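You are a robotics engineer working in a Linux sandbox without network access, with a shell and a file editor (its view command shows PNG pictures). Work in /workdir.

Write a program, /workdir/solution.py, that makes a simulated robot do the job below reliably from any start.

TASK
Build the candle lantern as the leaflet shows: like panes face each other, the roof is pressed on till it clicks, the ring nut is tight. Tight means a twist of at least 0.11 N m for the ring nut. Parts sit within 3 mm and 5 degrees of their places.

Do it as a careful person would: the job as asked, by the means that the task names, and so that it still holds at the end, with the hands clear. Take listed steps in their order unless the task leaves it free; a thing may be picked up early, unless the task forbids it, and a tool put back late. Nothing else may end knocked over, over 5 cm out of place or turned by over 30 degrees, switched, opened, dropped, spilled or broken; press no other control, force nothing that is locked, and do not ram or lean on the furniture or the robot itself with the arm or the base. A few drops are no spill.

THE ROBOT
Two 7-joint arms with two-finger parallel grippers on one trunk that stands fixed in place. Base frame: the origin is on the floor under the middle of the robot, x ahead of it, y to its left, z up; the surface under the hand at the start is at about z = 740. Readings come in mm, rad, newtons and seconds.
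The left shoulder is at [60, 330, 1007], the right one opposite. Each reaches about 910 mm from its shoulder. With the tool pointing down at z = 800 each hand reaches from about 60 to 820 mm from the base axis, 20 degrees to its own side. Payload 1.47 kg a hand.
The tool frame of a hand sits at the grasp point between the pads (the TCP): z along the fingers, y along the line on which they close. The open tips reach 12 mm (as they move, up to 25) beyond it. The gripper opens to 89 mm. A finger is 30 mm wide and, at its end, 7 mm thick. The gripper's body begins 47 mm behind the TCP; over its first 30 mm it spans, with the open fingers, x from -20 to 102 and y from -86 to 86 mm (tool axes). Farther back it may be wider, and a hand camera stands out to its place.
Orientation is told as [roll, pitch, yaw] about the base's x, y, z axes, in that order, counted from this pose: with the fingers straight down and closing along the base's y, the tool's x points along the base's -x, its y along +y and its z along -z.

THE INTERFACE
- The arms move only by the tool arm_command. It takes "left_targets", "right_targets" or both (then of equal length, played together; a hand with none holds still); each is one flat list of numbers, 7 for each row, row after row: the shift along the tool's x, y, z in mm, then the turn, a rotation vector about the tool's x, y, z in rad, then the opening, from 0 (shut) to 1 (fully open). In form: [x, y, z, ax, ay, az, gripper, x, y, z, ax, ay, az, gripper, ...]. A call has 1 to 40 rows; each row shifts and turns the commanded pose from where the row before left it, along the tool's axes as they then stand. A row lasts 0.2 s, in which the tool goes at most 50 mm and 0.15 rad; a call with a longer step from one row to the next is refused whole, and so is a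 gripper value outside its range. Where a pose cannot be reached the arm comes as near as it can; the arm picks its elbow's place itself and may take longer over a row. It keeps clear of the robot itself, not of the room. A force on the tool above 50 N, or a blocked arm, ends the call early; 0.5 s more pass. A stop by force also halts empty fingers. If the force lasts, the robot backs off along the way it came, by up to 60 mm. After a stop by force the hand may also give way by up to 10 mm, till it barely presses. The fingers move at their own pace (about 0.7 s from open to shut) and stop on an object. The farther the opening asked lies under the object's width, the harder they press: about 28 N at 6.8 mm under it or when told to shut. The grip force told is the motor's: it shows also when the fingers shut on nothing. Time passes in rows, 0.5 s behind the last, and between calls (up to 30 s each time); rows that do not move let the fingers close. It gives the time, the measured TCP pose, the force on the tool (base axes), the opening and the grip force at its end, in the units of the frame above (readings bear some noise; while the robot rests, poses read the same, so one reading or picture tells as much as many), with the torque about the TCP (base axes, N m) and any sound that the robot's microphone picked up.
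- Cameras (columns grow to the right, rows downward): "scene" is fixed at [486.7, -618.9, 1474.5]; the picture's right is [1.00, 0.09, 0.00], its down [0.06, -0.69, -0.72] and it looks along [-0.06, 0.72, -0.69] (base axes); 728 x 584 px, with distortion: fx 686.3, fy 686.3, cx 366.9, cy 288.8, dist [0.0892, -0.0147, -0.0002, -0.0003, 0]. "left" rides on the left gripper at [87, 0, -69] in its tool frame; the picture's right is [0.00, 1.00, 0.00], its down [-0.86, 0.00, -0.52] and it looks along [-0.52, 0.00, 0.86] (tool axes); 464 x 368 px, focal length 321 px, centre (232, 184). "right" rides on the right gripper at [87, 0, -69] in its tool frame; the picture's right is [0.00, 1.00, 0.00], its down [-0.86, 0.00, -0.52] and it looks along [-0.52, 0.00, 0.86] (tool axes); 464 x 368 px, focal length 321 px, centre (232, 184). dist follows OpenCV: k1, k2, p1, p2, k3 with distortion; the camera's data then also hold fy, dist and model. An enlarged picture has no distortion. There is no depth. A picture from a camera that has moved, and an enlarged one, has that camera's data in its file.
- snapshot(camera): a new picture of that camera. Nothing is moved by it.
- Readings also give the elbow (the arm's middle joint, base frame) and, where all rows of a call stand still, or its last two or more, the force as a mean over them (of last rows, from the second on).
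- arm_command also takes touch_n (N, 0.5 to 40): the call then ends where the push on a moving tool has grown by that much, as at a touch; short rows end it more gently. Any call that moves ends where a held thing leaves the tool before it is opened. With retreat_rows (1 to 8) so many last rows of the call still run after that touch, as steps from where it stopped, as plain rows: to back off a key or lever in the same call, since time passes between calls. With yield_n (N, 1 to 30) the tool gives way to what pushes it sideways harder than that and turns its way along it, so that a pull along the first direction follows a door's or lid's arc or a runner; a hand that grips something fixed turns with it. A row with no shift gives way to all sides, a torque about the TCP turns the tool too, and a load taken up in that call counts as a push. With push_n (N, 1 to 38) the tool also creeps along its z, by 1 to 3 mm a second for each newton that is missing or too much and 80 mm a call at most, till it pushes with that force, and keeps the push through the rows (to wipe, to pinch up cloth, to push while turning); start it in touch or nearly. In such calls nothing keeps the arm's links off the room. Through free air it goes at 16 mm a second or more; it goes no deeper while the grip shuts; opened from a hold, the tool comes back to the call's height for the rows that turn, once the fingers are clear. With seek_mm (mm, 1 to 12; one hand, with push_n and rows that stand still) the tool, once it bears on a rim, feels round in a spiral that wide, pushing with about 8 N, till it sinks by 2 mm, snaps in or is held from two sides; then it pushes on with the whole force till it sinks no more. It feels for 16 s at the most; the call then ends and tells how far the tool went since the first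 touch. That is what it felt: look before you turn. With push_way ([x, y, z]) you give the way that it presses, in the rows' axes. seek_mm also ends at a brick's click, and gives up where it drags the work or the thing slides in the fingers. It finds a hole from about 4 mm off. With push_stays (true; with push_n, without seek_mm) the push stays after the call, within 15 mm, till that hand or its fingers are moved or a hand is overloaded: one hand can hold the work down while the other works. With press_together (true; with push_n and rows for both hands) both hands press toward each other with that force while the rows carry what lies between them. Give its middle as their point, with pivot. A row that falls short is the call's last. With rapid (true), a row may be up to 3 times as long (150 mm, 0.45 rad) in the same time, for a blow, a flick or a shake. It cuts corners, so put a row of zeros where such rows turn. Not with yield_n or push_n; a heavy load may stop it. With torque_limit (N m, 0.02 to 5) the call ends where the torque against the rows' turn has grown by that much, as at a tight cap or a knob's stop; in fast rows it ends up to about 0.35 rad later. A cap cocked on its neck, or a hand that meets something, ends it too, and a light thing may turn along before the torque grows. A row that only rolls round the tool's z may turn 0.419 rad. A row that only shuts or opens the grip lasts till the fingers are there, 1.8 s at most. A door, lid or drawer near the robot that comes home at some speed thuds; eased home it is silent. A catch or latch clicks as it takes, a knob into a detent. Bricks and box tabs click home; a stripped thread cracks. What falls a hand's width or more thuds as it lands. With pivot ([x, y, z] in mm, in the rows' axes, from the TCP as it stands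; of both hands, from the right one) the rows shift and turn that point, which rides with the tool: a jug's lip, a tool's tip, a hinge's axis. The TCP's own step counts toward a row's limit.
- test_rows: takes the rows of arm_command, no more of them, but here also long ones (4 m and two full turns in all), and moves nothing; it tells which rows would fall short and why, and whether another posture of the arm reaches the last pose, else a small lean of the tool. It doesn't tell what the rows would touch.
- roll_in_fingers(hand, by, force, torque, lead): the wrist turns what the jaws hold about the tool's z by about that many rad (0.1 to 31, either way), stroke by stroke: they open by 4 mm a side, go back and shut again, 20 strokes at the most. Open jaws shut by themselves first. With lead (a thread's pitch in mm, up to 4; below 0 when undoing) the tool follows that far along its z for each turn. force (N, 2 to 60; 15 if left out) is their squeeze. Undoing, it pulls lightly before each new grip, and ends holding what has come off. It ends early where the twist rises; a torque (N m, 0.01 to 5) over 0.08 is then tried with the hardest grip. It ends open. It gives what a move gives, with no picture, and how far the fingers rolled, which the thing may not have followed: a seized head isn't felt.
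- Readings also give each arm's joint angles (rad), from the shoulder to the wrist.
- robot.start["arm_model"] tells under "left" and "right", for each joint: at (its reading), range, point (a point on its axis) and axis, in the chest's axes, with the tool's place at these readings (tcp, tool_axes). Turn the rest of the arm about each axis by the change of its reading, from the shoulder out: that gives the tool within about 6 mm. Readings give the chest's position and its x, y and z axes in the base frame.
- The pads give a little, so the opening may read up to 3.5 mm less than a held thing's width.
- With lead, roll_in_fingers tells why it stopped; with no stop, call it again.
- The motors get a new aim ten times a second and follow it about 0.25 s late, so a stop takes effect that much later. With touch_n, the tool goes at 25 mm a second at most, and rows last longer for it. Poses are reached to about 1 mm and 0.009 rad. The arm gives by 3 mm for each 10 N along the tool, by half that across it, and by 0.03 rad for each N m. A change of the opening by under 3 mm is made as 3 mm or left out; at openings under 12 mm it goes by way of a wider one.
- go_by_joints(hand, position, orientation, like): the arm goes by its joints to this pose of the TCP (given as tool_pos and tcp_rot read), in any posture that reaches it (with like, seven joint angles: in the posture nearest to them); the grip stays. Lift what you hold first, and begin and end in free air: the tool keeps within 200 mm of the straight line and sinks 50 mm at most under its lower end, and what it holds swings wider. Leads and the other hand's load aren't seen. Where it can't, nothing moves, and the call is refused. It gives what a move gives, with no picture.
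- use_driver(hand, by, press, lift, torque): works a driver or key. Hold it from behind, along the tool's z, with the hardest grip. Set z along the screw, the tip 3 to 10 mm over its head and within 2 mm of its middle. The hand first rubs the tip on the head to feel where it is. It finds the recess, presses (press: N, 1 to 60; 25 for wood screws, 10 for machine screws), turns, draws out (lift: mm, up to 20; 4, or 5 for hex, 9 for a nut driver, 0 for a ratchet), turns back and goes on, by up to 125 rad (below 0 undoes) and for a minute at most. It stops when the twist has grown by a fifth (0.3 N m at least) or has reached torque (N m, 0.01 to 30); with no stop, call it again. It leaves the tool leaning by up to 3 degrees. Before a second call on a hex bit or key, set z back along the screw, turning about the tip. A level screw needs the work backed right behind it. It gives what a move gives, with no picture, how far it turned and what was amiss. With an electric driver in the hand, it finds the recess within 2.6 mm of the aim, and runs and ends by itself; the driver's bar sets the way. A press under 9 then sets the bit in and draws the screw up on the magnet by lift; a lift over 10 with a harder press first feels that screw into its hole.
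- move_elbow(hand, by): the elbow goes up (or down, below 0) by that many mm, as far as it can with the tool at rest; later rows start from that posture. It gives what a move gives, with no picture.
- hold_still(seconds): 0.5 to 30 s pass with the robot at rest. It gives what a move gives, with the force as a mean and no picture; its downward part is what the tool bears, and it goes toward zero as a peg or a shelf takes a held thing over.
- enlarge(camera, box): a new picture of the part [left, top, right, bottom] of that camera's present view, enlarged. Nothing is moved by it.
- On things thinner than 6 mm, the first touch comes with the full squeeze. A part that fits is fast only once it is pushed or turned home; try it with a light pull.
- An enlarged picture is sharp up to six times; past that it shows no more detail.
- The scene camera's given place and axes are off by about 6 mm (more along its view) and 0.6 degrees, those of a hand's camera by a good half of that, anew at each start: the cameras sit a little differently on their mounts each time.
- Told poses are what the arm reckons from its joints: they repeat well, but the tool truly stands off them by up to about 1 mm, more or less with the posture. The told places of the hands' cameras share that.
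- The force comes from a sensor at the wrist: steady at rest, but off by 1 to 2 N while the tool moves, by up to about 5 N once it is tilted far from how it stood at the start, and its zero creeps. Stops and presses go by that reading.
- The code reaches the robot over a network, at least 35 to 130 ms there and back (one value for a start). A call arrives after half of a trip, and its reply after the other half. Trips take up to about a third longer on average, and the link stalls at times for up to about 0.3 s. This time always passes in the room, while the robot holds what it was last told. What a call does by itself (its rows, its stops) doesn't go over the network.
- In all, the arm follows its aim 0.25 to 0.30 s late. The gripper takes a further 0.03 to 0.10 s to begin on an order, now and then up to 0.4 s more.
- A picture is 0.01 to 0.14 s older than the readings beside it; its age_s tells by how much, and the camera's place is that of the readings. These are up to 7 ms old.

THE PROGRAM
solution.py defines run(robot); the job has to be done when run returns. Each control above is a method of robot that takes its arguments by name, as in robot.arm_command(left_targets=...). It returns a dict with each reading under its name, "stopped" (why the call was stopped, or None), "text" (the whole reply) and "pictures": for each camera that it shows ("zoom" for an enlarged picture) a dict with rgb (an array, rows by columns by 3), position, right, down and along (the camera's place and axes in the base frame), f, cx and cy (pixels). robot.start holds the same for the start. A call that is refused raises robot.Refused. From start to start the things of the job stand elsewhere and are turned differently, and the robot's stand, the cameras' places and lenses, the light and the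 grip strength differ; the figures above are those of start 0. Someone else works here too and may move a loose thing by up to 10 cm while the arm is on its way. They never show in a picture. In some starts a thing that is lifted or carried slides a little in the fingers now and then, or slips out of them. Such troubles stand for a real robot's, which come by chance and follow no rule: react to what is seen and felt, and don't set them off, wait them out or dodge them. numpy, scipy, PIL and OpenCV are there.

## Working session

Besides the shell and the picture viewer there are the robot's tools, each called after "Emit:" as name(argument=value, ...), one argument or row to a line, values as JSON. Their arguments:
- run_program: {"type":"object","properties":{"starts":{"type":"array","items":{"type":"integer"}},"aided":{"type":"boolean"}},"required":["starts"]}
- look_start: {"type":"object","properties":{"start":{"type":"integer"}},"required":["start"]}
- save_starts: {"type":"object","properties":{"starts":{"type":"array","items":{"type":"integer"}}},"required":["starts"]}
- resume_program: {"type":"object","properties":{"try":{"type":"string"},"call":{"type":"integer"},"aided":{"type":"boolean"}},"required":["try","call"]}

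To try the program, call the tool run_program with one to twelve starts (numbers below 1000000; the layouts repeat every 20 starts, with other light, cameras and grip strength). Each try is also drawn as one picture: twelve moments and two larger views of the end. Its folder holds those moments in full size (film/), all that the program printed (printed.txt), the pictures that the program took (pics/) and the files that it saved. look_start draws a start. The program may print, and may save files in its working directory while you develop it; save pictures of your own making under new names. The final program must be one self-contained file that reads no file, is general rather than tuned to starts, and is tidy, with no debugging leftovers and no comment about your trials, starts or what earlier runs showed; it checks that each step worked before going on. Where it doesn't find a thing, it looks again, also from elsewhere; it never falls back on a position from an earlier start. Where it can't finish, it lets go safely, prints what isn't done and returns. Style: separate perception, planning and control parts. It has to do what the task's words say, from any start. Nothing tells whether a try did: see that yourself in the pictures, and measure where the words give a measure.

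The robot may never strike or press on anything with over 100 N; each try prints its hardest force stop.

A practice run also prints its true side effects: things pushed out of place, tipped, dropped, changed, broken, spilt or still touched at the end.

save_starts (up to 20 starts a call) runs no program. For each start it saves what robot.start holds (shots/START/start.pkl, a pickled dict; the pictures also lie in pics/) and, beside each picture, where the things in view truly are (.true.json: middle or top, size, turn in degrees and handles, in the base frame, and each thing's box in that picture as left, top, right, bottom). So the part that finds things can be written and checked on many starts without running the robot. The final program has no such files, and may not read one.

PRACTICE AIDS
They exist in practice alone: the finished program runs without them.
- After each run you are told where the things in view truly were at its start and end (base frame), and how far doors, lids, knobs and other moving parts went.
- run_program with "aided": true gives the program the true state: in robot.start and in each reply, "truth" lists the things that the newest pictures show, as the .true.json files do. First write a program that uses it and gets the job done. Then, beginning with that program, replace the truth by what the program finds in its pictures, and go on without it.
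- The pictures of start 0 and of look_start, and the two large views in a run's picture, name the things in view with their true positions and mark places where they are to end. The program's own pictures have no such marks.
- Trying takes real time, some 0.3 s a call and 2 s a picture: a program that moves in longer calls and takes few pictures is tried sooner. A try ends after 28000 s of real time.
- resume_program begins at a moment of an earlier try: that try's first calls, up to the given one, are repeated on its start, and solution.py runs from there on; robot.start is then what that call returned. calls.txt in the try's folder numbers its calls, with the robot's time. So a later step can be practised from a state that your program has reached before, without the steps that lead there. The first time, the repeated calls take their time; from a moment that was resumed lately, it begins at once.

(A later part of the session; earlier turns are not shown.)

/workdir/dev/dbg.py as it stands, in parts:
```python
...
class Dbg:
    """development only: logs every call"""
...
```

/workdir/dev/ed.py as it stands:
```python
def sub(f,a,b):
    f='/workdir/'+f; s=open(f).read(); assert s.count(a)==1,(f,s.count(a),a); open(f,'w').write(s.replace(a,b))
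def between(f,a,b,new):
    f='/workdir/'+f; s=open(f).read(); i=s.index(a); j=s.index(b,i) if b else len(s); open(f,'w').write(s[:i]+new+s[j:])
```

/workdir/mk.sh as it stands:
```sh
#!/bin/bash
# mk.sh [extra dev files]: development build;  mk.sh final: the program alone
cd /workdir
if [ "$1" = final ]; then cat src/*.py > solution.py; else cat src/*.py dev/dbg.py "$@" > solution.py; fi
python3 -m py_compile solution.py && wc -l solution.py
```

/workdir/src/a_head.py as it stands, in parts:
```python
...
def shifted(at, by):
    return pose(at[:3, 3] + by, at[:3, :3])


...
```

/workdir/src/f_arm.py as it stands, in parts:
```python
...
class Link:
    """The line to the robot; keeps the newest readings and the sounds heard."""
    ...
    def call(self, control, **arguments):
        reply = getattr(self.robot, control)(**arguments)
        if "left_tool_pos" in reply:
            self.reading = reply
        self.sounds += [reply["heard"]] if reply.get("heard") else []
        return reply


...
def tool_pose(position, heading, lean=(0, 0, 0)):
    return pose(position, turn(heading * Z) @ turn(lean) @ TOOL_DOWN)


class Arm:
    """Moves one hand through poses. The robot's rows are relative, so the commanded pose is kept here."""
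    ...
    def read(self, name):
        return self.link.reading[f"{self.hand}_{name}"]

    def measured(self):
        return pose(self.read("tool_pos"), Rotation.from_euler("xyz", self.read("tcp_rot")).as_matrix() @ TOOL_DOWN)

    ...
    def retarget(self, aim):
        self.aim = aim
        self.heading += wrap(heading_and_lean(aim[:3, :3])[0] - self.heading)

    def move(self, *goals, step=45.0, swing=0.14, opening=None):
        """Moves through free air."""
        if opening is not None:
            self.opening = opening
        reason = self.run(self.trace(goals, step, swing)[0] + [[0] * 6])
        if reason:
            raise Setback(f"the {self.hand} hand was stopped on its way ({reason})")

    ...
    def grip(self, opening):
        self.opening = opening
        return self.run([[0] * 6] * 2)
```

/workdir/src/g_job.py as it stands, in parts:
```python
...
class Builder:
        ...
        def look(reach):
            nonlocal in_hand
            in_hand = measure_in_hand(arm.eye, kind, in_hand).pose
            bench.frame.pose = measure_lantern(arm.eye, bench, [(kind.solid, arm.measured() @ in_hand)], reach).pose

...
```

```bash
cd /workdir && cat src/d_bench.py src/e_plan.py
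```

```text
# ======================================================================================
# Perception: the hands' cameras, and what is known to stand where
# ======================================================================================

class Eye:
    """The camera on one hand."""

    def __init__(self, link, arm):
        self.link, self.arm = link, arm
        self.lens = link.robot.start["pictures"][arm.hand]
        self.mount, self.tint = CAMERA_MOUNT, None

    def shoot(self, box=None):
        if box is None:
            return self.link.call("snapshot", camera=self.arm.hand)["pictures"][self.arm.hand]
        return self.link.call("enlarge", camera=self.arm.hand, box=[int(edge) for edge in box])["pictures"]["zoom"]

    def look(self, box=None):
        shot = self.shoot(box)
        left, _, right = np.linalg.svd(np.column_stack([shot["right"], shot["down"], shot["along"]]))
        tool = pose(self.arm.read("tool_pos"), left @ right @ CAMERA_MOUNT[:3, :3].T)
        if self.tint is None:
            self.tint = commonest_tint(shot["rgb"].astype(np.float32))
        return Picture(shot, tool, self.mount, self.arm.width, self.tint)

    def look_at(self, solid, at, margin):
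        """An enlarged picture of a shape with `margin` mm round it."""
        seen = carry(inverse(self.arm.measured() @ self.mount), carry(at, solid.points))
        scales = self.lens["f"] / np.maximum(seen[:, 2:], 20.0)
        pixels = seen[:, :2] * scales + (self.lens["cx"], self.lens["cy"])
        low = np.clip((pixels - margin * scales).min(0), 0, PICTURE_SIZE)
        high = np.clip((pixels + margin * scales).max(0), 0, PICTURE_SIZE)
        size = PICTURE_SIZE * np.clip(((high - low) / PICTURE_SIZE).max(), 1 / 6, 1)
        corner = np.clip((low + high - size) / 2, 0, PICTURE_SIZE - size)
        return self.look(None if size[0] > 420 else [*corner, *(corner + size)])


class Thing:
    def __init__(self, kind, at):
        self.kind, self.pose = kind, at

    @property
    def body(self):
        return self.kind.solid, self.pose

    @property
    def middle(self):
        return carry(self.pose, self.kind.solid.middle)


class Bench:
    """The frame with the parts built into it, the loose parts, the rack and the leaflet."""

    def __init__(self):
        self.frame = self.rack = self.leaflet = None
        self.loose = []
        self.built = []

    def lantern(self):
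        """The frame and its parts as (solid, pose) pairs."""
        return [self.frame.body] + [(kind.solid, self.frame.pose @ seat) for kind, seat in self.built]

    def surroundings(self, *without):
        """All but the lantern, as (solid, pose) pairs."""
        things = [thing for thing in self.loose + [self.rack] if thing and thing not in without]
        return [thing.body for thing in things] + ([self.leaflet] if self.leaflet else [])

    def bodies(self, *without):
        return self.lantern() + self.surroundings(*without)

    def loose_one(self, name):
        return next((thing for thing in self.loose if thing.kind.name == name), None)


def cover(picture, bodies):
    """What the fingers and the given (solid, pose) pairs take up in a picture."""
    mask = np.zeros(picture.shape, np.uint8)
    for solid, at in bodies:
        mask |= picture.silhouette(solid, at)
    return picture.hidden | cv2.dilate(mask, disc(1 + picture.focal / 200))


def find_things(pictures, names, known):
    """The best places for the named kinds such that no two share a place, nor one of the `known` bodies'."""
    areas = [search_area(picture) for picture in pictures]

    def overlap(a, b):
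        return any(solid.distance(carry(inverse(at) @ other_at, [other.middle]))[0] < 3
                   for (solid, at), (other, other_at) in ((a, b), (b, a)))

    choices = []
    for kind in map(KINDS.get, names):
        candidates = []
        for score, at in search(pictures, kind.solid, kind.colour, kind.rest, kind.symmetry, areas):
            taken = known + [thing.body for _, thing in candidates]
            if score > 0.3 and len(candidates) < 3 and not any(overlap((kind.solid, at), body) for body in taken):
                candidates.append((score, Thing(kind, at)))
        choices.append(candidates + [(0.0, None)])
    things = [thing for candidates in choices for _, thing in candidates if thing]
    clashes = {pair for pair in itertools.combinations(things, 2) if overlap(pair[0].body, pair[1].body)}
    best = max((choice for choice in itertools.product(*choices)
                if clashes.isdisjoint(itertools.combinations([thing for _, thing in choice], 2))),
               key=lambda choice: sum(score for score, _ in choice))
    return {thing.kind.name: thing for _, thing in best if thing}


def in_front_of(picture, body, bodies):
    """Those of the bodies that stand nearer to the camera than the given one."""
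    def distance(solid, at):
        return np.linalg.norm((carry(at, solid.middle) - picture.camera[:3, 3])[:2])
    return [other for other in bodies if distance(*other) < distance(*body)]


def measure_on_table(eye, thing, others):
    """Fits a loose part in a close picture of the place where it is expected."""
    solid, colour = thing.kind.solid, thing.kind.colour
    picture = eye.look_at(solid, thing.pose, 14)
    score, at = slide_into_place(picture, picture.likeness(colour), solid, thing.pose, 9)
    if score < 0.25:
        return Fit(thing.pose, 0.0, 0)
    in_slot = [(Solid([block(-44, 44, -4, 4, -2, 20)]), at)] if solid is PANE else []
    hidden = cover(picture, in_front_of(picture, thing.body, others) + in_slot)
    spread = (5, 5, 0.7, 0, 0, 0.15 if thing.kind.symmetry else 0)
    return fit_outlines([(picture, solid, hidden)], at, colour, spread, 3.0, about=pose(carry(at, solid.middle)))


def measure_in_hand(eye, kind, in_hand):
    """Fits a held part, which can only have slid or turned in the plane of the pads. The pose is in the tool frame."""
    picture = eye.look_at(kind.solid, eye.arm.measured() @ in_hand, 8)
    spread = (0.2, 0.1, 3, 0, 0.002, 0) if kind.solid is PANE else (1, 0.1, 3, 0, 0.01, 0)
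    fit = fit_outlines([(picture, kind.solid, picture.hidden)], picture.tool @ in_hand, kind.colour,
                       spread, 3.0, about=picture.tool)
    return fit._replace(pose=inverse(picture.tool) @ fit.pose)


def measure_lantern(eye, bench, held, reach):
    """Fits the outline of the frame, and of the roof once that is on, past the `held` bodies."""
    frame = bench.frame.pose
    roof = [carry(seat, piece) for kind, seat in bench.built if kind.solid is ROOF for piece in ROOF.pieces]
    solid = Solid(FRAME.pieces + roof + [loft(square(47, 12), square(47, 104))]) if roof else FRAME
    picture = eye.look_at(solid, frame, 10 + reach)
    parts = [(kind.solid, frame @ seat) for kind, seat in bench.built if kind.solid not in (PANE, ROOF)]
    hidden = cover(picture, held + parts + in_front_of(picture, bench.frame.body, bench.surroundings()))
    return fit_outlines([(picture, solid, hidden)], frame, "dark", (reach, reach, 0.7, 0, 0, reach / 50), reach)


# ======================================================================================
# Planning: grasps, seats, clearance and routes
# ======================================================================================

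# width between the pads, opening on approach, height of the finger tips above the part's foot
Grasp = namedtuple("Grasp", "width opening tips")
GRASPS = {"cup": Grasp(40.1, 58.0, 13.0), "candle": Grasp(34.0, 52.0, 32.0), "roof": Grasp(44.0, 64.0, 37.0),
          "orange pane": Grasp(3.0, 24.0, 67.0), "green pane": Grasp(3.0, 24.0, 67.0),
          "cowl": Grasp(56.1, 72.0, 1.8), "nut": Grasp(6.2, 30.0, 20.0)}

# heights of a part's foot in the frame: when it is home, and where it first meets something on its way in
Seat = namedtuple("Seat", "home mouth")
SEATS = {"cup": Seat(6.5, 11.8), "candle": Seat(9.0, 34.5), "roof": Seat(100.0, 108.0),
         "orange pane": Seat(11.8, 108.0), "green pane": Seat(11.8, 108.0),
         "cowl": Seat(156.0, 176.0), "nut": Seat(168.0, 176.0)}
PANE_OFFSET = 46.05
QUARTERS = np.arange(4) * np.pi / 2
REACH = 730.0


def cloud(points, spacing=9.0):
    """Points all over the box that holds the given ones."""
    low, high = points.min(0), points.max(0)
    grid = np.array(list(itertools.product(*(np.linspace(a, b, 2 + int((b - a) / spacing)) for a, b in zip(low, high)))))
    return grid[np.any((grid == low) | (grid == high), axis=1)]


HAND_BODY = np.vstack([cloud(block(68, 103, -16, 16, -95, -46)), cloud(block(20, 72, -16, 16, -100, -60), 14),
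                       cloud(block(-38, 38, -55, 55, -170, -77), 14), cloud(block(-55, 55, -55, 55, -280, -170), 28)])


def hand_cloud(opening):
    """Points all over the gripper and its camera, in the tool frame."""
    links = block(-20, 20, -opening / 2 - 42, opening / 2 + 42, -77, -47)
    fingers = finger_tips(opening).pieces + finger_roots(opening).pieces
    return np.vstack([HAND_BODY, cloud(links, 14)] + [cloud(piece) for piece in fingers])


def clearance(points, bodies):
    """The least distance between the points and the (solid, pose) pairs."""
    least = 100.0
    for solid, at in bodies:
        local = carry(inverse(at), points)
        near = np.all((local > solid.points.min(0) - least) & (local < solid.points.max(0) + least), axis=1)
        if near.any():
            least = max(min(least, solid.distance(local[near]).min()), 0.0)
    return least


def grasps_of(thing):
    """(tool pose, the part's pose in the tool frame) for every way to take a part from above."""
    kind, grasp = thing.kind, GRASPS[thing.kind.name]
    yaw = yaw_of(thing.pose)
    headings = yaw + np.arange(0, 2 * np.pi, kind.symmetry or np.pi / 12)
    position = thing.pose[:3, 3] + (grasp.tips + finger_reach(grasp.width)) * Z
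    return [tool_pose(position, heading) for heading in headings]


def pose_in_hand(kind):
    """Where a part sits in the tool frame when it was taken as planned."""
    grasp = GRASPS[kind.name]
    return inverse(tool_pose((grasp.tips + finger_reach(grasp.width)) * Z, 0.0))


def seats_of(kind, built):
    """The poses in the frame in which a part may end."""
    home = SEATS[kind.name].home
    if kind.solid is not PANE:
        return [upright(0, 0, home, yaw) for yaw in QUARTERS]
    sides = [turn(yaw * Z) @ Y * PANE_OFFSET for yaw in QUARTERS]
    panes = [(other, seat[:2, 3]) for other, seat in built if other.solid is PANE]

    def free(side):
        gaps = [(other is kind, np.linalg.norm(side[:2] - place)) for other, place in panes]
        return all(gap > 80 if alike else 40 < gap < 80 for alike, gap in gaps)

    return [upright(side[0], side[1], home, yaw + flip) for side, yaw in zip(sides, QUARTERS) if free(side)
            for flip in (0, np.pi)]


def wrist_turn(arm, tool):
    """How far the wrist is wound up from its stop at this pose, roughly."""
    offset = tool[:3, 3] - arm.shoulder
    return arm.side * (arm.wound(heading_and_lean(tool[:3, :3])[0]) - np.arctan2(offset[1], offset[0]))


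def merit(arm, tool, opening, bodies):
    """Room round the hand counts most, then an easy posture."""
    distance = np.linalg.norm((tool[:3, 3] - arm.shoulder)[:2])
    wound = wrist_turn(arm, tool)
    if distance > REACH or not 0.0 < wound < 5.6:
        return -np.inf
    room = clearance(carry(tool, hand_cloud(opening)), bodies)
    return min(room, 8) * 4 + min(room, 22) - 2.0 * abs(wound - 0.9) - distance / 60 - max(distance - 640, 0) / 6


def ranked(arm, tools, opening, bodies):
    """(merit, index) of the tool poses that may be in reach, best first."""
    merits = [(merit(arm, tool, opening, bodies), index) for index, tool in enumerate(tools)]
    return sorted((entry for entry in merits if np.isfinite(entry[0])), reverse=True)


def reaches(arm, tool, hover):
    """Whether the arm gets to a pose from `hover` mm above, with some to spare."""
    outward = (tool[:3, 3] - arm.shoulder) * (1, 1, 0)
    above = shifted(tool, hover * Z + 4 * outward / np.linalg.norm(outward))
    return arm.can_follow(above, *(tool @ pose(axes=turn(angle * Z)) for angle in (0.1, -0.1)))


def route(arm, goal, opening, cargo, bodies):
    """Waypoints up, across and down to the goal, no higher than the things below call for."""
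    start = arm.aim
    points = np.vstack([hand_cloud(opening)] + [carry(at, cloud(solid.points)) for solid, at in cargo])
    rows, _ = arm.trace([shifted(goal, (start[2, 3] - goal[2, 3]) * Z)], 25.0, 0.25)
    level = list(itertools.accumulate(rows, lambda at, row: at @ pose(row[:3], turn(row[3:])), initial=start))

    def room(height):
        return min(clearance(carry(shifted(at, (height - at[2, 3]) * Z), points), bodies) for at in level)

    heights = np.arange(max(start[2, 3], goal[2, 3]), max(start[2, 3], goal[2, 3], 1100) + 1, 10.0)
    height = next((height for height in heights if room(height) > 18), None) or max(heights, key=room)
    return [shifted(start, (height - start[2, 3]) * Z), shifted(goal, (height - goal[2, 3]) * Z), goal]
```

```bash
cd /workdir && cat src/f_arm.py src/g_job.py dev/dbg.py
```

```text
# ======================================================================================
# Control: the arms
# ======================================================================================

class Setback(Exception):
    """A step did not work out; the message says what was seen or felt."""


class Link:
    """The line to the robot; keeps the newest readings and the sounds heard."""

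    def __init__(self, robot):
        self.robot = robot
        self.reading = robot.start
        self.sounds = []

    def call(self, control, **arguments):
        reply = getattr(self.robot, control)(**arguments)
        if "left_tool_pos" in reply:
            self.reading = reply
        self.sounds += [reply["heard"]] if reply.get("heard") else []
        return reply


def heading_and_lean(axes):
    """Splits the tool's orientation into a turn about the vertical and a lean from straight down."""
    _, _, z, w = Rotation.from_matrix(axes @ TOOL_DOWN).as_quat()
    heading = wrap(2 * np.arctan2(z, w))
    return heading, turn_vector(turn(-heading * Z) @ axes @ TOOL_DOWN)


def tool_pose(position, heading, lean=(0, 0, 0)):
    return pose(position, turn(heading * Z) @ turn(lean) @ TOOL_DOWN)


class Arm:
    """Moves one hand through poses. The robot's rows are relative, so the commanded pose is kept here."""
    MID_HEADING = np.radians(130)

    def __init__(self, link, hand):
        self.link, self.hand = link, hand
        self.side = 1 if hand == "left" else -1
        self.shoulder = np.add(link.reading["chest position"], link.reading["arm_model"][hand]["point"][0])
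        self.aim = self.measured()
        self.heading = self.wound(heading_and_lean(self.aim[:3, :3])[0])
        self.opening = FULL_OPENING
        self.eye = Eye(link, self)

    def read(self, name):
        return self.link.reading[f"{self.hand}_{name}"]

    def measured(self):
        return pose(self.read("tool_pos"), Rotation.from_euler("xyz", self.read("tcp_rot")).as_matrix() @ TOOL_DOWN)

    @property
    def width(self):
        return self.read("grip_width")

    def wound(self, heading, near=None):
        """The heading, give or take a full turn, that the wrist reaches without passing its stop."""
        if near is not None and abs(wrap(heading - near)) < 0.4:
            return near + wrap(heading - near)
        return self.side * self.MID_HEADING + wrap(heading - self.side * self.MID_HEADING)

    def trace(self, goals, step, swing):
        """Rows without the opening, and the last heading, for straight moves through the goals."""
        rows, at, heading = [], self.aim, self.heading
        for goal in goals:
            lean, start = heading_and_lean(at[:3, :3])[1], at[:3, 3]
            to_heading, to_lean = heading_and_lean(goal[:3, :3])
            to_heading = self.wound(to_heading, heading)
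            angle = abs(to_heading - heading) + np.linalg.norm(to_lean - lean)
            count = int(np.ceil(max(np.linalg.norm(goal[:3, 3] - start) / step, angle / swing, 1e-3)))
            for share in np.arange(1, count + 1) / count:
                following = tool_pose(start + share * (goal[:3, 3] - start), heading + share * (to_heading - heading),
                                      lean + share * (to_lean - lean))
                change = inverse(at) @ following
                rows.append([*change[:3, 3], *turn_vector(change)])
                at = following
            heading = to_heading
        return rows, heading

    def targets(self, rows):
        return {f"{self.hand}_targets": [float(value) for row in rows
                                         for value in (*row, min(1.0, self.opening / FULL_OPENING))]}

    def can_follow(self, *goals):
        rows, _ = self.trace(goals, 1000.0, 0.8)
        reply = self.link.call("test_rows", **self.targets(rows[:40]))
        return not any("fall short" in key for key in reply)

    def run(self, rows, **options):
        """Plays rows. Returns why they ended early, or None."""
        for first in range(0, len(rows), 40):
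            chunk = rows[first:first + 40]
            reply = self.link.call("arm_command", **self.targets(chunk), **options)
            for row in chunk:
                self.retarget(self.aim @ pose(row[:3], turn(row[3:])))
            reason = reply["stopped"] or ("the arm fell short" if "short by" in reply["text"] else None)
            if reason:
                self.retarget(self.measured())
                return reason
        return None

    def retarget(self, aim):
        self.aim = aim
        self.heading += wrap(heading_and_lean(aim[:3, :3])[0] - self.heading)

    def move(self, *goals, step=45.0, swing=0.14, opening=None):
        """Moves through free air."""
        if opening is not None:
            self.opening = opening
        reason = self.run(self.trace(goals, step, swing)[0] + [[0] * 6])
        if reason:
            raise Setback(f"the {self.hand} hand was stopped on its way ({reason})")

    def pinpoint(self, goal, point):
        """Brings a point of the tool over its place in the goal.

        The arm steps by whole millimetres from where it stands, so it comes in anew till it happens to end close.
        """
        self.move(goal)
        for attempt in range(8):
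            if np.linalg.norm((carry(self.measured(), point) - carry(goal, point))[:2]) < 0.3 + 0.025 * attempt:
                break
            self.move(shifted(goal, turn(2.4 * attempt * Z) @ (4.5, 0, 3.5)) @ pose(axes=turn(0.03 * Z)), goal)

    def feel(self, goal, force, step):
        """Moves toward a pose till the push has grown by `force`. Tells whether something was met."""
        return self.run(self.trace([goal], step, 0.05)[0], touch_n=force) is not None

    def grip(self, opening):
        self.opening = opening
        return self.run([[0] * 6] * 2)


# ======================================================================================
# Control: the job
# ======================================================================================

class Builder:
    def __init__(self, robot):
        self.link = Link(robot)
        self.arms = [Arm(self.link, hand) for hand in HANDS]
        self.bench = Bench()

    # ---- getting about and looking round

    @staticmethod
    def rest_pose(arm):
        return tool_pose((340, arm.side * 470, 1020), arm.side * 0.6, (0, 0.25, 0))

    def travel(self, arm, goal, opening=None, cargo=()):
        opening = arm.opening if opening is None else opening
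        bodies = self.bench.bodies() if self.bench.frame else []
        up, across, down = route(arm, goal, max(opening, arm.opening), cargo, bodies)
        arm.move(up, across, down, opening=opening, step=30.0 if cargo else 45.0)

    def park(self, arm):
        if apart(arm.aim, self.rest_pose(arm))[0] > 20:
            self.travel(arm, self.rest_pose(arm))

    def call_up(self, arm):
        for other in self.arms:
            if other is not arm:
                self.park(other)

    def calibrate(self, arm):
        arm.move(self.rest_pose(arm), opening=FULL_OPENING)
        shots = [(arm.eye.shoot(box), arm.width) for box in ((0, 215, 193, 368), (271, 215, 464, 368))]
        arm.grip(36.0)
        arm.grip(36.0)
        fit = calibrate(shots + [(arm.eye.shoot((116, 184, 348, 368)), arm.width)])
        arm.eye.mount = fit.pose

    def survey(self):
        pictures = []
        for arm in self.arms:
            for y, opening in ((330, 14.0), (130, FULL_OPENING)):
                self.travel(arm, tool_pose((370, arm.side * y, 1120), arm.side * (y - 130) / 1500, (0, 0.26, 0)), opening)
                pictures.append(arm.eye.look())
            self.park(arm)
        found = find_things(pictures, ["rack", "frame", "roof", "cup", "candle", "cowl", "nut"], [])
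        bench = self.bench
        bench.frame, bench.rack, bench.leaflet = found.pop("frame"), found.pop("rack"), find_leaflet(pictures)
        bench.loose = list(found.values()) + [Thing(KINDS[f"{colour} pane"], at) for colour, at in panes_in_rack(pictures, bench.rack.pose)]

    # ---- taking a part and setting it in

    def choose(self, thing):
        kind, bench, grasp = thing.kind, self.bench, GRASPS[thing.kind.name]
        seats, picks = seats_of(kind, bench.built), grasps_of(thing)
        places = [bench.frame.pose @ seat @ inverse(pose_in_hand(kind)) for seat in seats]
        rise = max(SEATS[kind.name].mouth, 108) + 20 - SEATS[kind.name].home
        options = [(arm, ranked(arm, picks, grasp.opening, bench.bodies(thing)), ranked(arm, places, grasp.width + 14, bench.surroundings(thing))) for arm in self.arms]
        options = sorted((o for o in options if o[1] and o[2]), key=lambda o: -o[1][0][0] - o[2][0][0])
        for arm, pick, place in options:
            self.call_up(arm)
            pick = next((k for _, k in pick[:6] if reaches(arm, picks[k], 80)), None)
            place = next((k for _, k in place[:6] if reaches(arm, places[k], rise)), None)
            if pick is not None and place is not None:
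                return arm, pick, seats[place]
        raise Setback("no reach")

    def take(self, arm, thing, tool_for, grasp):
        kind = thing.kind
        aside = pose((0, 30 if kind.solid is PANE else 0, -80))
        self.travel(arm, tool_for(thing) @ aside, FULL_OPENING if kind.solid is PANE else max(grasp.opening, 55))
        fit = measure_on_table(arm.eye, thing, self.bench.bodies(thing))
        if fit.quality < 0.4:
            raise Setback(f"the {kind.name} is not where it was")
        thing.pose = fit.pose
        tool = tool_for(thing)
        arm.move(shifted(tool, 45 * Z), opening=grasp.opening)
        if arm.feel(tool, 5.0, 5.0):
            raise Setback("touched")
        in_hand = inverse(arm.measured()) @ thing.pose
        arm.grip(max(grasp.width - 9, 0.0))
        if abs(arm.width - grasp.width + 1.0) > 2.5:
            raise Setback("wrong width")
        self.bench.loose.remove(thing)
        return in_hand

    def line_up(self, arm, kind, in_hand, seat):
        bench, heights = self.bench, SEATS[kind.name]

        def tool_at(height):
            return shifted(bench.frame.pose @ seat, (height - heights.home) * Z) @ inverse(in_hand)

        def look(reach):
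            nonlocal in_hand
            in_hand = measure_in_hand(arm.eye, kind, in_hand).pose
            bench.frame.pose = measure_lantern(arm.eye, bench, [(kind.solid, arm.measured() @ in_hand)], reach).pose

        self.travel(arm, tool_at(max(heights.mouth, 108) + 20), cargo=[(kind.solid, in_hand)])
        look(6.0)
        arm.move(tool_at(heights.mouth + 7), step=20.0)
        look(2.0)
        arm.pinpoint(tool_at(heights.mouth + 3), in_hand[:3, 3])
        return in_hand, tool_at

    def set_in(self, arm, kind, in_hand, seat):
        bench, heights, grasp = self.bench, SEATS[kind.name], GRASPS[kind.name]
        if kind.symmetry == 0:
            in_hand = in_hand @ upright(0, 0, 0, -yaw_of(inverse(pose_in_hand(kind)) @ in_hand))
        elif kind.solid is not NUT:
            in_hand = in_hand @ upright(0, 0, 0, -yaw_of(inverse(pose_in_hand(kind)) @ in_hand) + wrap(yaw_of(inverse(pose_in_hand(kind)) @ in_hand), kind.symmetry))
        in_hand[1, 3] = 0
        in_hand, tool_at = self.line_up(arm, kind, in_hand, seat)
        touched = arm.feel(tool_at(heights.mouth - 5), 4.0, 1.0) or arm.feel(tool_at(heights.home + 5), 8.0, 4.0) if heights.mouth - heights.home > 12 else False
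        touched = touched or arm.feel(tool_at(heights.home - 5), 5.0, 1.0)
        at = (inverse(bench.frame.pose) @ arm.measured() @ in_hand)[:3, 3]
        LOG.say('contact', kind.name, touched, at)
        if at[2] > heights.home + 2.2 and kind.name != "roof":
            arm.feel(tool_at(heights.home - 8), 14.0, 1.0)
            at = (inverse(bench.frame.pose) @ arm.measured() @ in_hand)[:3, 3]
            LOG.say('CONTACT2', kind.name, at)
        if at[2] > heights.home + 4:
            raise Setback(f"blocked at {at}")
        if kind.name == "roof":
            self.link.sounds.clear()
            while not self.link.sounds and arm.read("contact_force")[2] < 40:
                arm.move(shifted(arm.aim, -3 * Z), step=1.5)
            LOG.say('pushed', (inverse(bench.frame.pose) @ arm.measured() @ in_hand)[:3, 3], self.link.sounds, arm.read("contact_force"))
            arm.move(arm.measured(), step=5.0)
        arm.grip(grasp.width + 14)
        bench.built.append((kind, seat))
        arm.move(shifted(arm.aim, 70 * Z))

    def nut(self):
        bench = self.bench
        thing = bench.loose_one("nut")
        grasp = Grasp(22.0, 38.0, 2.0)

        def collar(thing):
            level = thing.pose[:3, 2] * (1, 1, 0) / np.linalg.norm(thing.pose[:2, 2])
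            position = thing.pose[:3, 3] - 4 * level + (grasp.tips + finger_reach(grasp.width) - 13.6) * Z
            return tool_pose(position, np.arctan2(-level[1], -level[0]))

        giver = max(self.arms, key=lambda arm: merit(arm, collar(thing), grasp.opening, bench.bodies(thing)))
        taker = self.arms[1 - self.arms.index(giver)]
        self.call_up(giver)
        in_hand = self.take(giver, thing, collar, grasp)
        in_hand[1, 3] = 0
        meet = tool_pose((400, 0, 990), giver.side * np.pi / 2, (0, 0.916, 0))
        self.travel(giver, meet, cargo=[(NUT, in_hand)])
        in_hand = measure_in_hand(giver.eye, thing.kind, in_hand).pose
        nut = giver.measured() @ in_hand
        tools = [nut @ upright(0, 0, 0, flip) @ inverse(pose_in_hand(thing.kind)) for flip in (0, np.pi)]
        tool = min(tools, key=lambda tool: tool[0, 0])
        self.travel(taker, tool @ pose((0, 0, -70)), 30.0)
        taker.eye.look(); giver.eye.look()
        if taker.feel(tool, 4.0, 5.0):
            raise Setback("touched in handover")
        taker.eye.look(); giver.eye.look()
        in_hand = inverse(taker.measured()) @ nut
        taker.grip(0.0)
        giver.grip(38.0)
        giver.move(giver.aim @ pose((0, 0, -60)))
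        giver.eye.look()
        self.park(giver)
        in_hand = pose((in_hand[0, 3], 0, in_hand[2, 3]), pose_in_hand(thing.kind)[:3, :3])
        offset = bench.frame.pose[:3, 3] - taker.shoulder
        heading = np.arctan2(offset[1], offset[0]) + taker.side * 2.8 + np.pi / 2
        seat = upright(0, 0, SEATS["nut"].home, heading - yaw_of(bench.frame.pose))
        in_hand, tool_at = self.line_up(taker, thing.kind, in_hand, seat)
        touched = taker.feel(tool_at(165), 3.0, 0.7)
        LOG.say('contact nut', touched, (inverse(bench.frame.pose) @ taker.measured() @ in_hand)[:3, 3], taker.hand, in_hand.tolist(), bench.frame.pose.tolist())
        taker.eye.look()

    def build(self):
        for arm in self.arms:
            self.calibrate(arm)
        self.survey()
        for name in ("cup", "candle", "orange pane", "orange pane", "green pane", "green pane", "roof", "cowl"):
            LOG.say('=====', name)
            thing = self.bench.loose_one(name)
            arm, index, seat = self.choose(thing)
            self.set_in(arm, thing.kind, self.take(arm, thing, lambda thing: grasps_of(thing)[index], GRASPS[name]), seat)
        LOG.say('===== nut')
        self.nut()


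def run(robot):
    Builder(robot).build()
import pickle as _pk
class Dbg:
    """development only: logs every call"""
    def __init__(s,r):
        s.r=r; s.start=r.start; s.Refused=r.Refused; s.f=open('log.txt','w'); s.n=0; s.pics=[]; s.last=r.start
        _pk.dump({k:v for k,v in r.start.items() if k!='pictures'},open('start.pkl','wb'))
        global LOG; LOG=s
    def say(s,*a): s.f.write('      # '+' '.join(str(x) for x in a)+'\n'); s.f.flush()
    def __getattr__(s,name):
        def f(**k):
            r=getattr(s.r,name)(**k); s.n+=1
            hs=[h for h in('left','right') if h+'_targets' in k or k.get('hand')==h]
            opt={a:b for a,b in k.items() if not a.endswith('_targets')}
            if 'left_tool_pos' in r: s.last=r
            known=('stopped','text','t','truth','pictures','chest position','chest axes')
            extra={a:b for a,b in r.items() if a not in known and not a.startswith(('left_','right_')) and 'allow' not in a and 'cx and cy' not in a and a!='taken'}
            line=f"{s.n} {r.get('t','')} {name} {opt if opt else ''}"
            for h in hs:
                line+=f" {h[0].upper()}x{len(k.get(h+'_targets',[]))//7}"
                if h+'_tool_pos' in r: line+=f" {r[h+'_tool_pos']} {r[h+'_tcp_rot']} F{r[h+'_contact_force']} T{r[h+'_ft_torque']} w{r[h+'_grip_width']}/{r[h+'_finger_force']} q7 {r[h+'_joint angles'][6]}"
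            if r.get('stopped'): line+=f" STOP {r['stopped']}"
            if extra: line+=f" {extra}"
            if name=='test_rows' and not extra: line+=' '+r['text'][:80]
            s.f.write(line+'\n'); s.f.flush()
            if name in('snapshot','enlarge'):
                _pk.dump(dict(reading={a:b for a,b in s.last.items() if a not in('pictures','text','truth','arm_model')},truth=r.get('truth'),args=k,pic={a:b for a,b in list(r['pictures'].values())[0].items() if a!='rgb'},jpg=None),open(f'p{s.n:03d}.pkl','wb'))
            return r
        return f
np.set_printoptions(precision=2,suppress=True,linewidth=200)
_run=run; _fit=fit_outlines
def _overlay(p,so,at0,at,hid):
    im=(255*(np.clip(p.rgb,0,255)/255)**.7).astype(np.uint8).copy()
    im[hid>0]=(im[hid>0]*.75+np.array([0,0,50])).astype(np.uint8)
    for a,c in ((at0,(255,0,255)),(at,(0,255,255))):
        for q in outline(p,so,a,hid)[1]: cv2.circle(im,(int(q[0]*16),int(q[1]*16)),8 if a is at0 else 12,c,-1,cv2.LINE_AA,4)
    return im
def fit_outlines(sightings,at,colour,spread,reach,about=None,tolerance=0.35):
    f=_fit(sightings,at,colour,spread,reach,about,tolerance)
    if sightings[0][0].tint is not None:
        import sys
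        who=sys._getframe(1).f_code.co_name; ab=pose(at[:3,3]) if about is None else about; d=inverse(ab)@f.pose@inverse(at)@ab
        LOG.say(f'fit {who} {colour} q{f.quality:.2f} n{f.count} d{d[:3,3]} r{np.degrees(turn_vector(d))} at{f.pose[:3,3]} yaw{np.degrees(yaw_of(f.pose)):.1f}')
        im=np.hstack([_overlay(p,so,at,f.pose,h) for p,so,h in sightings])
        cv2.putText(im,f'{LOG.n} {who[8:]} q{f.quality:.2f}',(4,16),0,.55,(255,255,0),1,cv2.LINE_AA); LOG.k=LOG.__dict__.get('k',0)+1
        cv2.imwrite(f'fit_{LOG.n:04d}_{LOG.k:03d}.jpg',im[:,:,::-1],[1,88])
    return f
def run(robot):
    import traceback
    try: _run(Dbg(robot))
    except Exception:
        t=traceback.format_exc(); open('error.txt','w').write(t); t=t.strip().split('\n'); m=[l.strip()[-40:] for l in t if l.startswith('  File')][-3:]; LOG.say(m,t[-1]); print(LOG.n,m,t[-1][-150:])
        for h in HANDS+('scene',): LOG.snapshot(camera=h)
```

```bash
cd /workdir && ls runs/010_start1 | head -20; tail -5 runs/010_start1/calls.txt; tail -12 runs/010_start1/log.txt | cut -c1-420; cat dev/e5.py | head -40; cat dev/lg.py
```

```text
calls.txt
film
film.png
fit_0026_001.jpg
fit_0031_002.jpg
fit_0032_003.jpg
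fit_0034_004.jpg
fit_0035_005.jpg
fit_0053_006.jpg
fit_0058_007.jpg
fit_0059_008.jpg
fit_0061_009.jpg
fit_0062_010.jpg
fit_0079_011.jpg
fit_0084_012.jpg
fit_0085_013.jpg
fit_0087_014.jpg
fit_0088_015.jpg
fit_0103_016.jpg
fit_0108_017.jpg
265 389.5 s arm_command
266 390.8 s arm_command
267 392.1 s arm_command
268 394.2 s arm_command
269 394.4 s snapshot
259 381.7 arm_command  Lx2 [435.6, -141.2, 962.2] [-0.005, 0.005, -2.815] F[-0.3, -0.5, 0.7] T[0.07, -0.04, 0.0] w5.9/27.4 q7 1.353
260 383.0 arm_command  Lx3 [435.7, -141.4, 962.3] [-0.004, 0.005, -2.812] F[-0.4, 0.0, 0.8] T[-0.01, -0.07, 0.0] w5.9/27.5 q7 1.356
261 384.3 arm_command  Lx3 [436.4, -141.2, 962.4] [-0.005, 0.005, -2.815] F[-0.4, -0.1, 0.6] T[0.0, -0.07, 0.0] w5.9/27.2 q7 1.353
262 385.6 arm_command  Lx3 [435.3, -141.6, 962.0] [-0.004, 0.005, -2.813] F[-0.3, -0.2, 0.5] T[0.02, -0.05, 0.0] w5.9/27.1 q7 1.367
263 386.9 arm_command  Lx3 [436.0, -141.1, 962.0] [-0.004, 0.005, -2.813] F[-0.4, -0.3, 0.5] T[0.04, -0.07, 0.0] w5.9/27.4 q7 1.367
264 388.2 arm_command  Lx3 [435.5, -141.6, 962.4] [-0.003, 0.005, -2.817] F[-0.5, -0.4, 0.1] T[0.06, -0.07, 0.0] w5.9/27.4 q7 1.365
265 389.5 arm_command  Lx3 [435.5, -141.6, 962.1] [-0.002, 0.007, -2.815] F[-0.7, -0.3, 0.5] T[0.05, -0.12, 0.0] w5.9/27.4 q7 1.365
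266 390.8 arm_command  Lx3 [435.5, -141.3, 962.3] [-0.002, 0.007, -2.815] F[-0.1, -0.5, 0.8] T[0.08, -0.02, 0.0] w5.9/27.7 q7 1.365
267 392.1 arm_command  Lx3 [435.1, -141.2, 962.3] [-0.002, 0.007, -2.815] F[-0.4, -0.9, 0.4] T[0.13, -0.07, 0.0] w5.9/27.2 q7 1.365
268 394.2 arm_command {'touch_n': 3.0} Lx20 [434.9, -141.2, 957.8] [-0.003, 0.007, -2.815] F[-2.3, 1.0, 0.4] T[0.01, -0.03, 0.0] w5.9/27.4 q7 1.367 STOP stopped in row 7 (left hand): the force on the tool changed by as much as was asked; the commanded pose now lies on the row's line, as far along as the tool got {'stopped in row 7 (left hand)': "the force on the tool changed by as much as was asked; the commanded pos
      # contact nut True [ -2.3   0.8 174.1] left [[-0.9999778684881222, 1.6572484480212947e-12, 0.006653009390515232, -0.9763859756430406], [5.941055044237353e-13, 0.9999999999999992, -1.5973428443824307e-10, 0.03769916754697533], [-0.006653009390518089, -1.59724800407105e-10, -0.999977868488122, 44.55240213854813], [0.0, 0.0, 0.0, 1.0]] [[0.9308210223219764, -0.3654753403493451, 1.5552872020432578e-08, 436.67425369
269  snapshot {'camera': 'left'}
def run(robot):
    link=Link(Dbg(robot)); a=Arm(link,'left'); g=tool_pose((450,60,930),0.5); a.move(g)
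    def err(goal):
        m=a.measured(); return ' '.join(f'{v:.1f}' for v in m[:3,3]-goal[:3,3])+'|'+' '.join(f'{v*1e3:.0f}' for v in turn_vector(m[:3,:3]@goal[:3,:3].T))
    for name,d in (('x',X),('y',Y),('z',-Z)):
        o=[]
        for k in list(range(9))+list(range(7,-1,-1)):
            a.move(shifted(g,d*.3*k)); o.append(f'{.3*k:.1f}: '+err(g))
        print(name,'; '.join(o))
    o=[]
    for k in range(10):
        a.move(pose(g[:3,3],turn(.002*k*Y)@g[:3,:3])); o.append(err(g))
    print('ry','; '.join(o))
    o=[]
    for d in (X,-X,Y,-Y,Z,-Z,X,X,Z,Z):
        a.move(shifted(g,d*8)); a.move(g); o.append(err(g))
    print('dirs','; '.join(o))
import sys,re
# lg.py run [from [to]] : compact log
t=open(f'runs/{sys.argv[1]}/log.txt').read().split('\n'); a=int(sys.argv[2]) if len(sys.argv)>2 else 0; b=int(sys.argv[3]) if len(sys.argv)>3 else 9999
only=len(sys.argv)>4; n=0
for l in t:
    m=re.match(r'(\d+) ',l)
    if m: n=int(m.group(1))
    if not a<=n<=b or l.startswith(("left","right","chest","heard")): continue
    if m and re.search(r' (enlarge|snapshot) |every row is in',l): continue
    if m and only and 'STOP' not in l and 'heard' not in l: continue
    l=l.replace('arm_command','').replace('np.float64','').replace('np.int64','').replace("; the commanded pose is now the measured one","").replace('measure_','').replace('      # ','# ')
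    l=re.sub(r"'stopped in row[^}]*",'',l); l=re.sub(r' +',' ',l).replace(', ',' ').replace('-0.0 ','0 ').replace('0.0 ','0 ')
    print(l[:230])
```

View /workdir/start0/pics/000_scene.png

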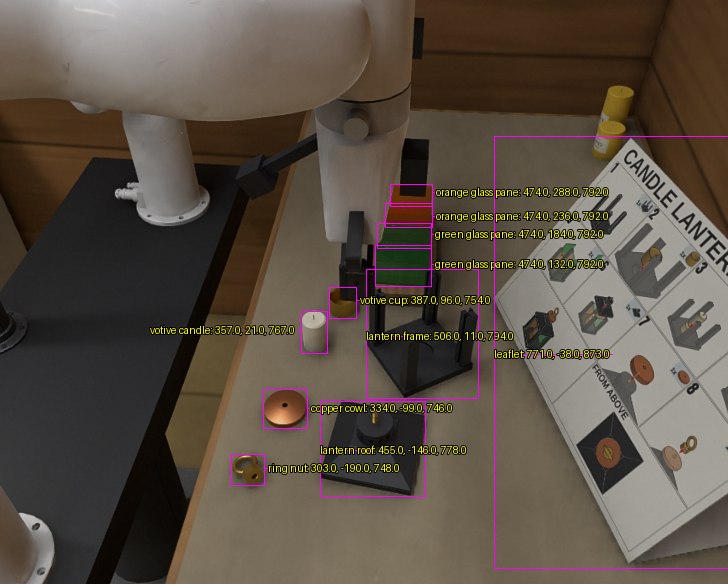

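```bash
cd /workdir && cat > dev/e6.py <<'EOF'
def run(robot):
    link=Link(Dbg(robot)); a=Arm(link,'left'); a.opening=0.0
    def rep(tag,r=None):
        m=a.measured(); print(tag, m[:3,3], 'h%.2f'%a.heading, 'F',a.read('contact_force'),'T',a.read('ft_torque'),'w',a.width, (r or '')[:70], link.sounds); link.sounds.clear()
    rep('start'); print({k:v for k,v in robot.start.items() if 'allow' in k})
    a.eye.look()
    for stroke in range(5):
        for half in range(2):
            r=a.run([[0,0,0,0,0,np.pi/12]]*6+[[0]*6]*2, push_n=3.0, torque_limit=0.15)
            a.retarget(tool_pose(np.r_[a.aim[:2,3],a.measured()[2,3]],a.heading))
            rep(f'turn{stroke}.{half}',r)
            if stroke==0 and half==0: print(link.reading['text'][:1500])
            if r: break
        if r: break
        a.grip(46.0); a.eye.look()
        a.run([[0,0,0,0,0,-np.pi/8]]*8+[[0]*6]); a.grip(0.0); rep('regrip')
    a.eye.look()
EOF
./mk.sh dev/e6.py
```

```text
1237 solution.py
```

Emit:
resume_program(
  try="010_start1",
  call=268,
  aided=true,
)

```text
start 1: the program crashed; ended at 394 s after 0 calls; force stops 0; side effects: lantern nut is still touched; picture: runs/011_start1/film.png
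truly, at the start (base frame, mm): lantern frame middle [435.0, -139.0, 794.0], turned 112.0 degrees; votive cup middle [336.0, 177.0, 754.0], turned -31.0 degrees; votive candle middle [321.0, 78.0, 767.0], turned -43.0 degrees; orange glass pane middle [424.0, 188.0, 792.0], turned 0.0 degrees; green glass pane middle [424.0, 84.0, 792.0], turned 0.0 degrees; orange glass pane middle [424.0, 136.0, 792.0], turned 0.0 degrees; green glass pane middle [424.0, 32.0, 792.0], turned 0.0 degrees; copper cowl middle [292.0, -8.0, 746.0], turned 16.0 degrees; lantern roof middle [280.0, -227.0, 778.0], turned 4.0 degrees; ring nut middle [445.0, -314.0, 748.0], turned -160.0 degrees; leaflet middle [673.0, -64.0, 873.0], turned -96.0 degrees
truly, at the end (base frame, mm): lantern frame middle [434.0, -141.0, 794.0], turned 111.0 degrees; orange glass pane middle [478.0, -125.0, 799.0], turned -68.0 degrees; green glass pane middle [451.0, -184.0, 798.0], turned -159.0 degrees; orange glass pane middle [391.0, -159.0, 799.0], turned -69.0 degrees; green glass pane middle [418.0, -99.0, 799.0], turned 21.0 degrees; copper cowl middle [435.0, -141.0, 902.0], turned -53.0 degrees; lantern roof middle [435.0, -141.0, 878.0], turned -69.0 degrees; ring nut middle [435.0, -141.0, 936.0], turned 19.0 degrees; leaflet middle [673.0, -64.0, 873.0], turned -96.0 degrees
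Traceback (most recent call last):
  File "solution.py", line 1222, in run
    link=Link(Dbg(robot)); a=Arm(link,'left'); a.opening=0.0
                             ~~~^^^^^^^^^^^^^
  File "solution.py", line 890, in __init__
    self.eye = Eye(link, self)
               ~~~^^^^^^^^^^^^
  File "solution.py", line 583, in __init__
    self.lens = link.robot.start["pictures"][arm.hand]
                ~~~~~~~~~~~~~~~~~~~~~~~~~~~~^^^^^^^^^^
KeyError: 'left'
```

```bash
cd /workdir && python3 - <<'EOF'
exec(open('/workdir/dev/ed.py').read())
sub('dev/e6.py',"    link=Link(Dbg(robot));","    robot.start['pictures']=robot.snapshot(camera='left')['pictures']\n    link=Link(Dbg(robot));")
EOF
./mk.sh dev/e6.py
```

```text
1238 solution.py
```

Emit:
resume_program(
  try="010_start1",
  call=268,
  aided=true,
)

```text
start 1: the program ran to its end; ended at 446 s after 33 calls; force stops 0; side effects: lantern nut is still touched; picture: runs/012_start1/film.png
truly, at the start (base frame, mm): lantern frame middle [435.0, -139.0, 794.0], turned 112.0 degrees; votive cup middle [336.0, 177.0, 754.0], turned -31.0 degrees; votive candle middle [321.0, 78.0, 767.0], turned -43.0 degrees; orange glass pane middle [424.0, 188.0, 792.0], turned 0.0 degrees; green glass pane middle [424.0, 84.0, 792.0], turned 0.0 degrees; orange glass pane middle [424.0, 136.0, 792.0], turned 0.0 degrees; green glass pane middle [424.0, 32.0, 792.0], turned 0.0 degrees; copper cowl middle [292.0, -8.0, 746.0], turned 16.0 degrees; lantern roof middle [280.0, -227.0, 778.0], turned 4.0 degrees; ring nut middle [445.0, -314.0, 748.0], turned -160.0 degrees; leaflet middle [673.0, -64.0, 873.0], turned -96.0 degrees
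truly, at the end (base frame, mm): lantern frame middle [435.0, -141.0, 794.0], turned 111.0 degrees; orange glass pane middle [479.0, -126.0, 798.0], turned -69.0 degrees; green glass pane middle [452.0, -184.0, 799.0], turned -159.0 degrees; orange glass pane middle [392.0, -159.0, 798.0], turned -69.0 degrees; copper cowl middle [436.0, -141.0, 902.0], turned -53.0 degrees; lantern roof middle [435.0, -141.0, 878.0], turned -69.0 degrees; ring nut middle [435.0, -141.0, 934.0], turned -161.0 degrees; leaflet middle [673.0, -64.0, 873.0], turned -96.0 degrees
start [ 435.  -141.3  957.8] h3.47 F [-2.3, 1.0, 0.4] T [0.01, -0.03, 0.0] w 5.9  []
{"left joints allow a turn about the tool's z of": [4.712, -1.745]}
turn0.0 [ 435.1 -141.8  957.6] h1.90 F [-3.6, 1.6, 3.8] T [-0.14, -0.05, 0.01] w 5.9  []
t: 396.8
left_tool_pos: [435.1, -141.8, 957.6]
left_tcp_rot: [-0.004, 0.003, 1.902]
left_contact_force: [-3.6, 1.6, 3.8]
left_mean force: [-3.62, 1.33, 3.11]
left_ft_torque: [-0.14, -0.05, 0.01]
left_grip_width: 5.9
left_finger_force: 27.2
left_joint angles: [0.384, 0.557, 0.7, 1.442, -0.368, 1.271, -0.124]
left_elbow: [221.8, 228.1, 1235.0]
right_tool_pos: [339.4, -470.2, 1019.8]
right_tcp_rot: [-0.002, 0.248, -0.602]
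right_contact_force: [0.1, -0.2, 0.0]
right_mean force: [0.09, -0.3, 0.07]
right_ft_torque: [0.04, 0.02, 0.0]
right_grip_width: 37.5
right_finger_force: 0.0
right_joint angles: [1.175, -1.199, -0.988, 2.128, -0.714, 1.957, -2.119]
right_elbow: [-1.0, -589.1, 1140.1]
left joints allow a turn about the tool's z of: [3.142, -3.316]
chest position: [-0.0, 0.1, 1007.0]
chest axes: [[1.0, 0.0, 0.0001], [0.0, 1.0, -0.0001], [-0.0001, 0.0001, 1.0]]
turn0.1 [ 435.2 -141.6  957.3] h0.33 F [-2.2, 0.5, 3.4] T [-0.02, 0.16, -0.01] w 5.9  []
regrip [ 435.9 -141.2  955.4] h3.47 F [-0.4, 0.2, 0.1] T [0.03, -0.04, -0.01] w 5.9  []
turn1.0 [ 435.6 -141.8  954.8] h1.90 F [-0.3, 0.7, 2.3] T [0.05, 0.02, -0.02] w 5.9  []
turn1.1 [ 435.1 -141.6  954.6] h0.33 F [-2.8, 0.8, 3.7] T [-0.06, 0.14, 0.02] w 5.9  []
regrip [ 436.  -141.3  953.9] h3.47 F [-1.1, 0.9, 0.4] T [0.09, -0.06, -0.01] w 5.9  []
turn2.0 [ 435.7 -141.8  953.7] h1.90 F [-0.9, 0.8, 2.5] T [-0.14, 0.07, 0.0] w 5.9  []
turn2.1 [ 435.2 -141.5  953.6] h0.33 F [-1.6, -2.7, 0.8] T [-0.07, 0.08, -0.02] w 5.9  []
regrip [ 435.6 -141.4  953.3] h3.47 F [-0.9, 0.9, 0.7] T [0.09, -0.02, 0.0] w 5.9  []
turn3.0 [ 435.4 -141.5  953.1] h1.90 F [-0.6, 0.9, 3.5] T [0.07, 0.03, 0.02] w 5.9  []
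turn3.1 [ 435.2 -141.6  952.7] h0.33 F [0.0, 0.1, 2.7] T [-0.01, 0.18, -0.02] w 5.9  []
regrip [ 435.9 -141.2  952.2] h3.47 F [0.1, -1.0, 1.9] T [0.13, -0.04, 0.0] w 5.9  []
turn4.0 [ 435.6 -141.6  952. ] h1.90 F [0.0, -0.6, 3.3] T [0.11, 0.0, 0.01] w 5.9  []
turn4.1 [ 435.2 -141.7  951.5] h0.33 F [-0.8, -2.5, 3.0] T [-0.03, 0.18, -0.02] w 5.9  []
regrip [ 435.3 -141.3  951.7] h3.47 F [0.4, -1.7, 1.2] T [0.04, -0.04, 0.0] w 5.9  []
```

```bash
cd /workdir && cat > dev/e6.py <<'EOF'
def run(robot):
    robot.start['pictures']=robot.snapshot(camera='left')['pictures']
    link=Link(Dbg(robot)); a=Arm(link,'left'); a.opening=0.0
    def rep(tag,r=None):
        m=a.measured(); print(tag, m[:3,3], 'h%.2f'%a.heading, 'F',a.read('contact_force'),'T',a.read('ft_torque'),'w',a.width, (r or '')[:150], link.sounds); link.sounds.clear()
    top=a.aim.copy(); h0=a.heading
    for stroke in range(22):
        if stroke<2: r=a.run([[0,0,0,0,0,np.pi/12]]*12+[[0]*6], push_n=3.0, torque_limit=0.1)
        else: r=a.run([[0,0,0.5/12,0,0,np.pi/12]]*12+[[0]*6], torque_limit=0.08)
        rep(f'turn{stroke}',r)
        if r: break
        a.grip(46.0)
        a.retarget(tool_pose(a.measured()[:3,3],a.heading))
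        a.run([[0,0,0,0,0,-np.pi/8]]*8); a.move(shifted(top,-0.5*(stroke+1)*Z)); a.grip(0.0)
    a.eye.look()
    for lim in (0.05,0.05,0.05,0.05,0.1):
        r=a.run([[0,0,0,0,0,0.02]]*20, torque_limit=lim); rep(f'tight{lim}',r)
        link.call('hold_still',seconds=0.5); rep('   still')
    a.grip(46.0); rep('open'); a.move(shifted(a.aim,60*Z)); a.eye.look()
EOF
./mk.sh dev/e6.py
```

```text
1239 solution.py
```

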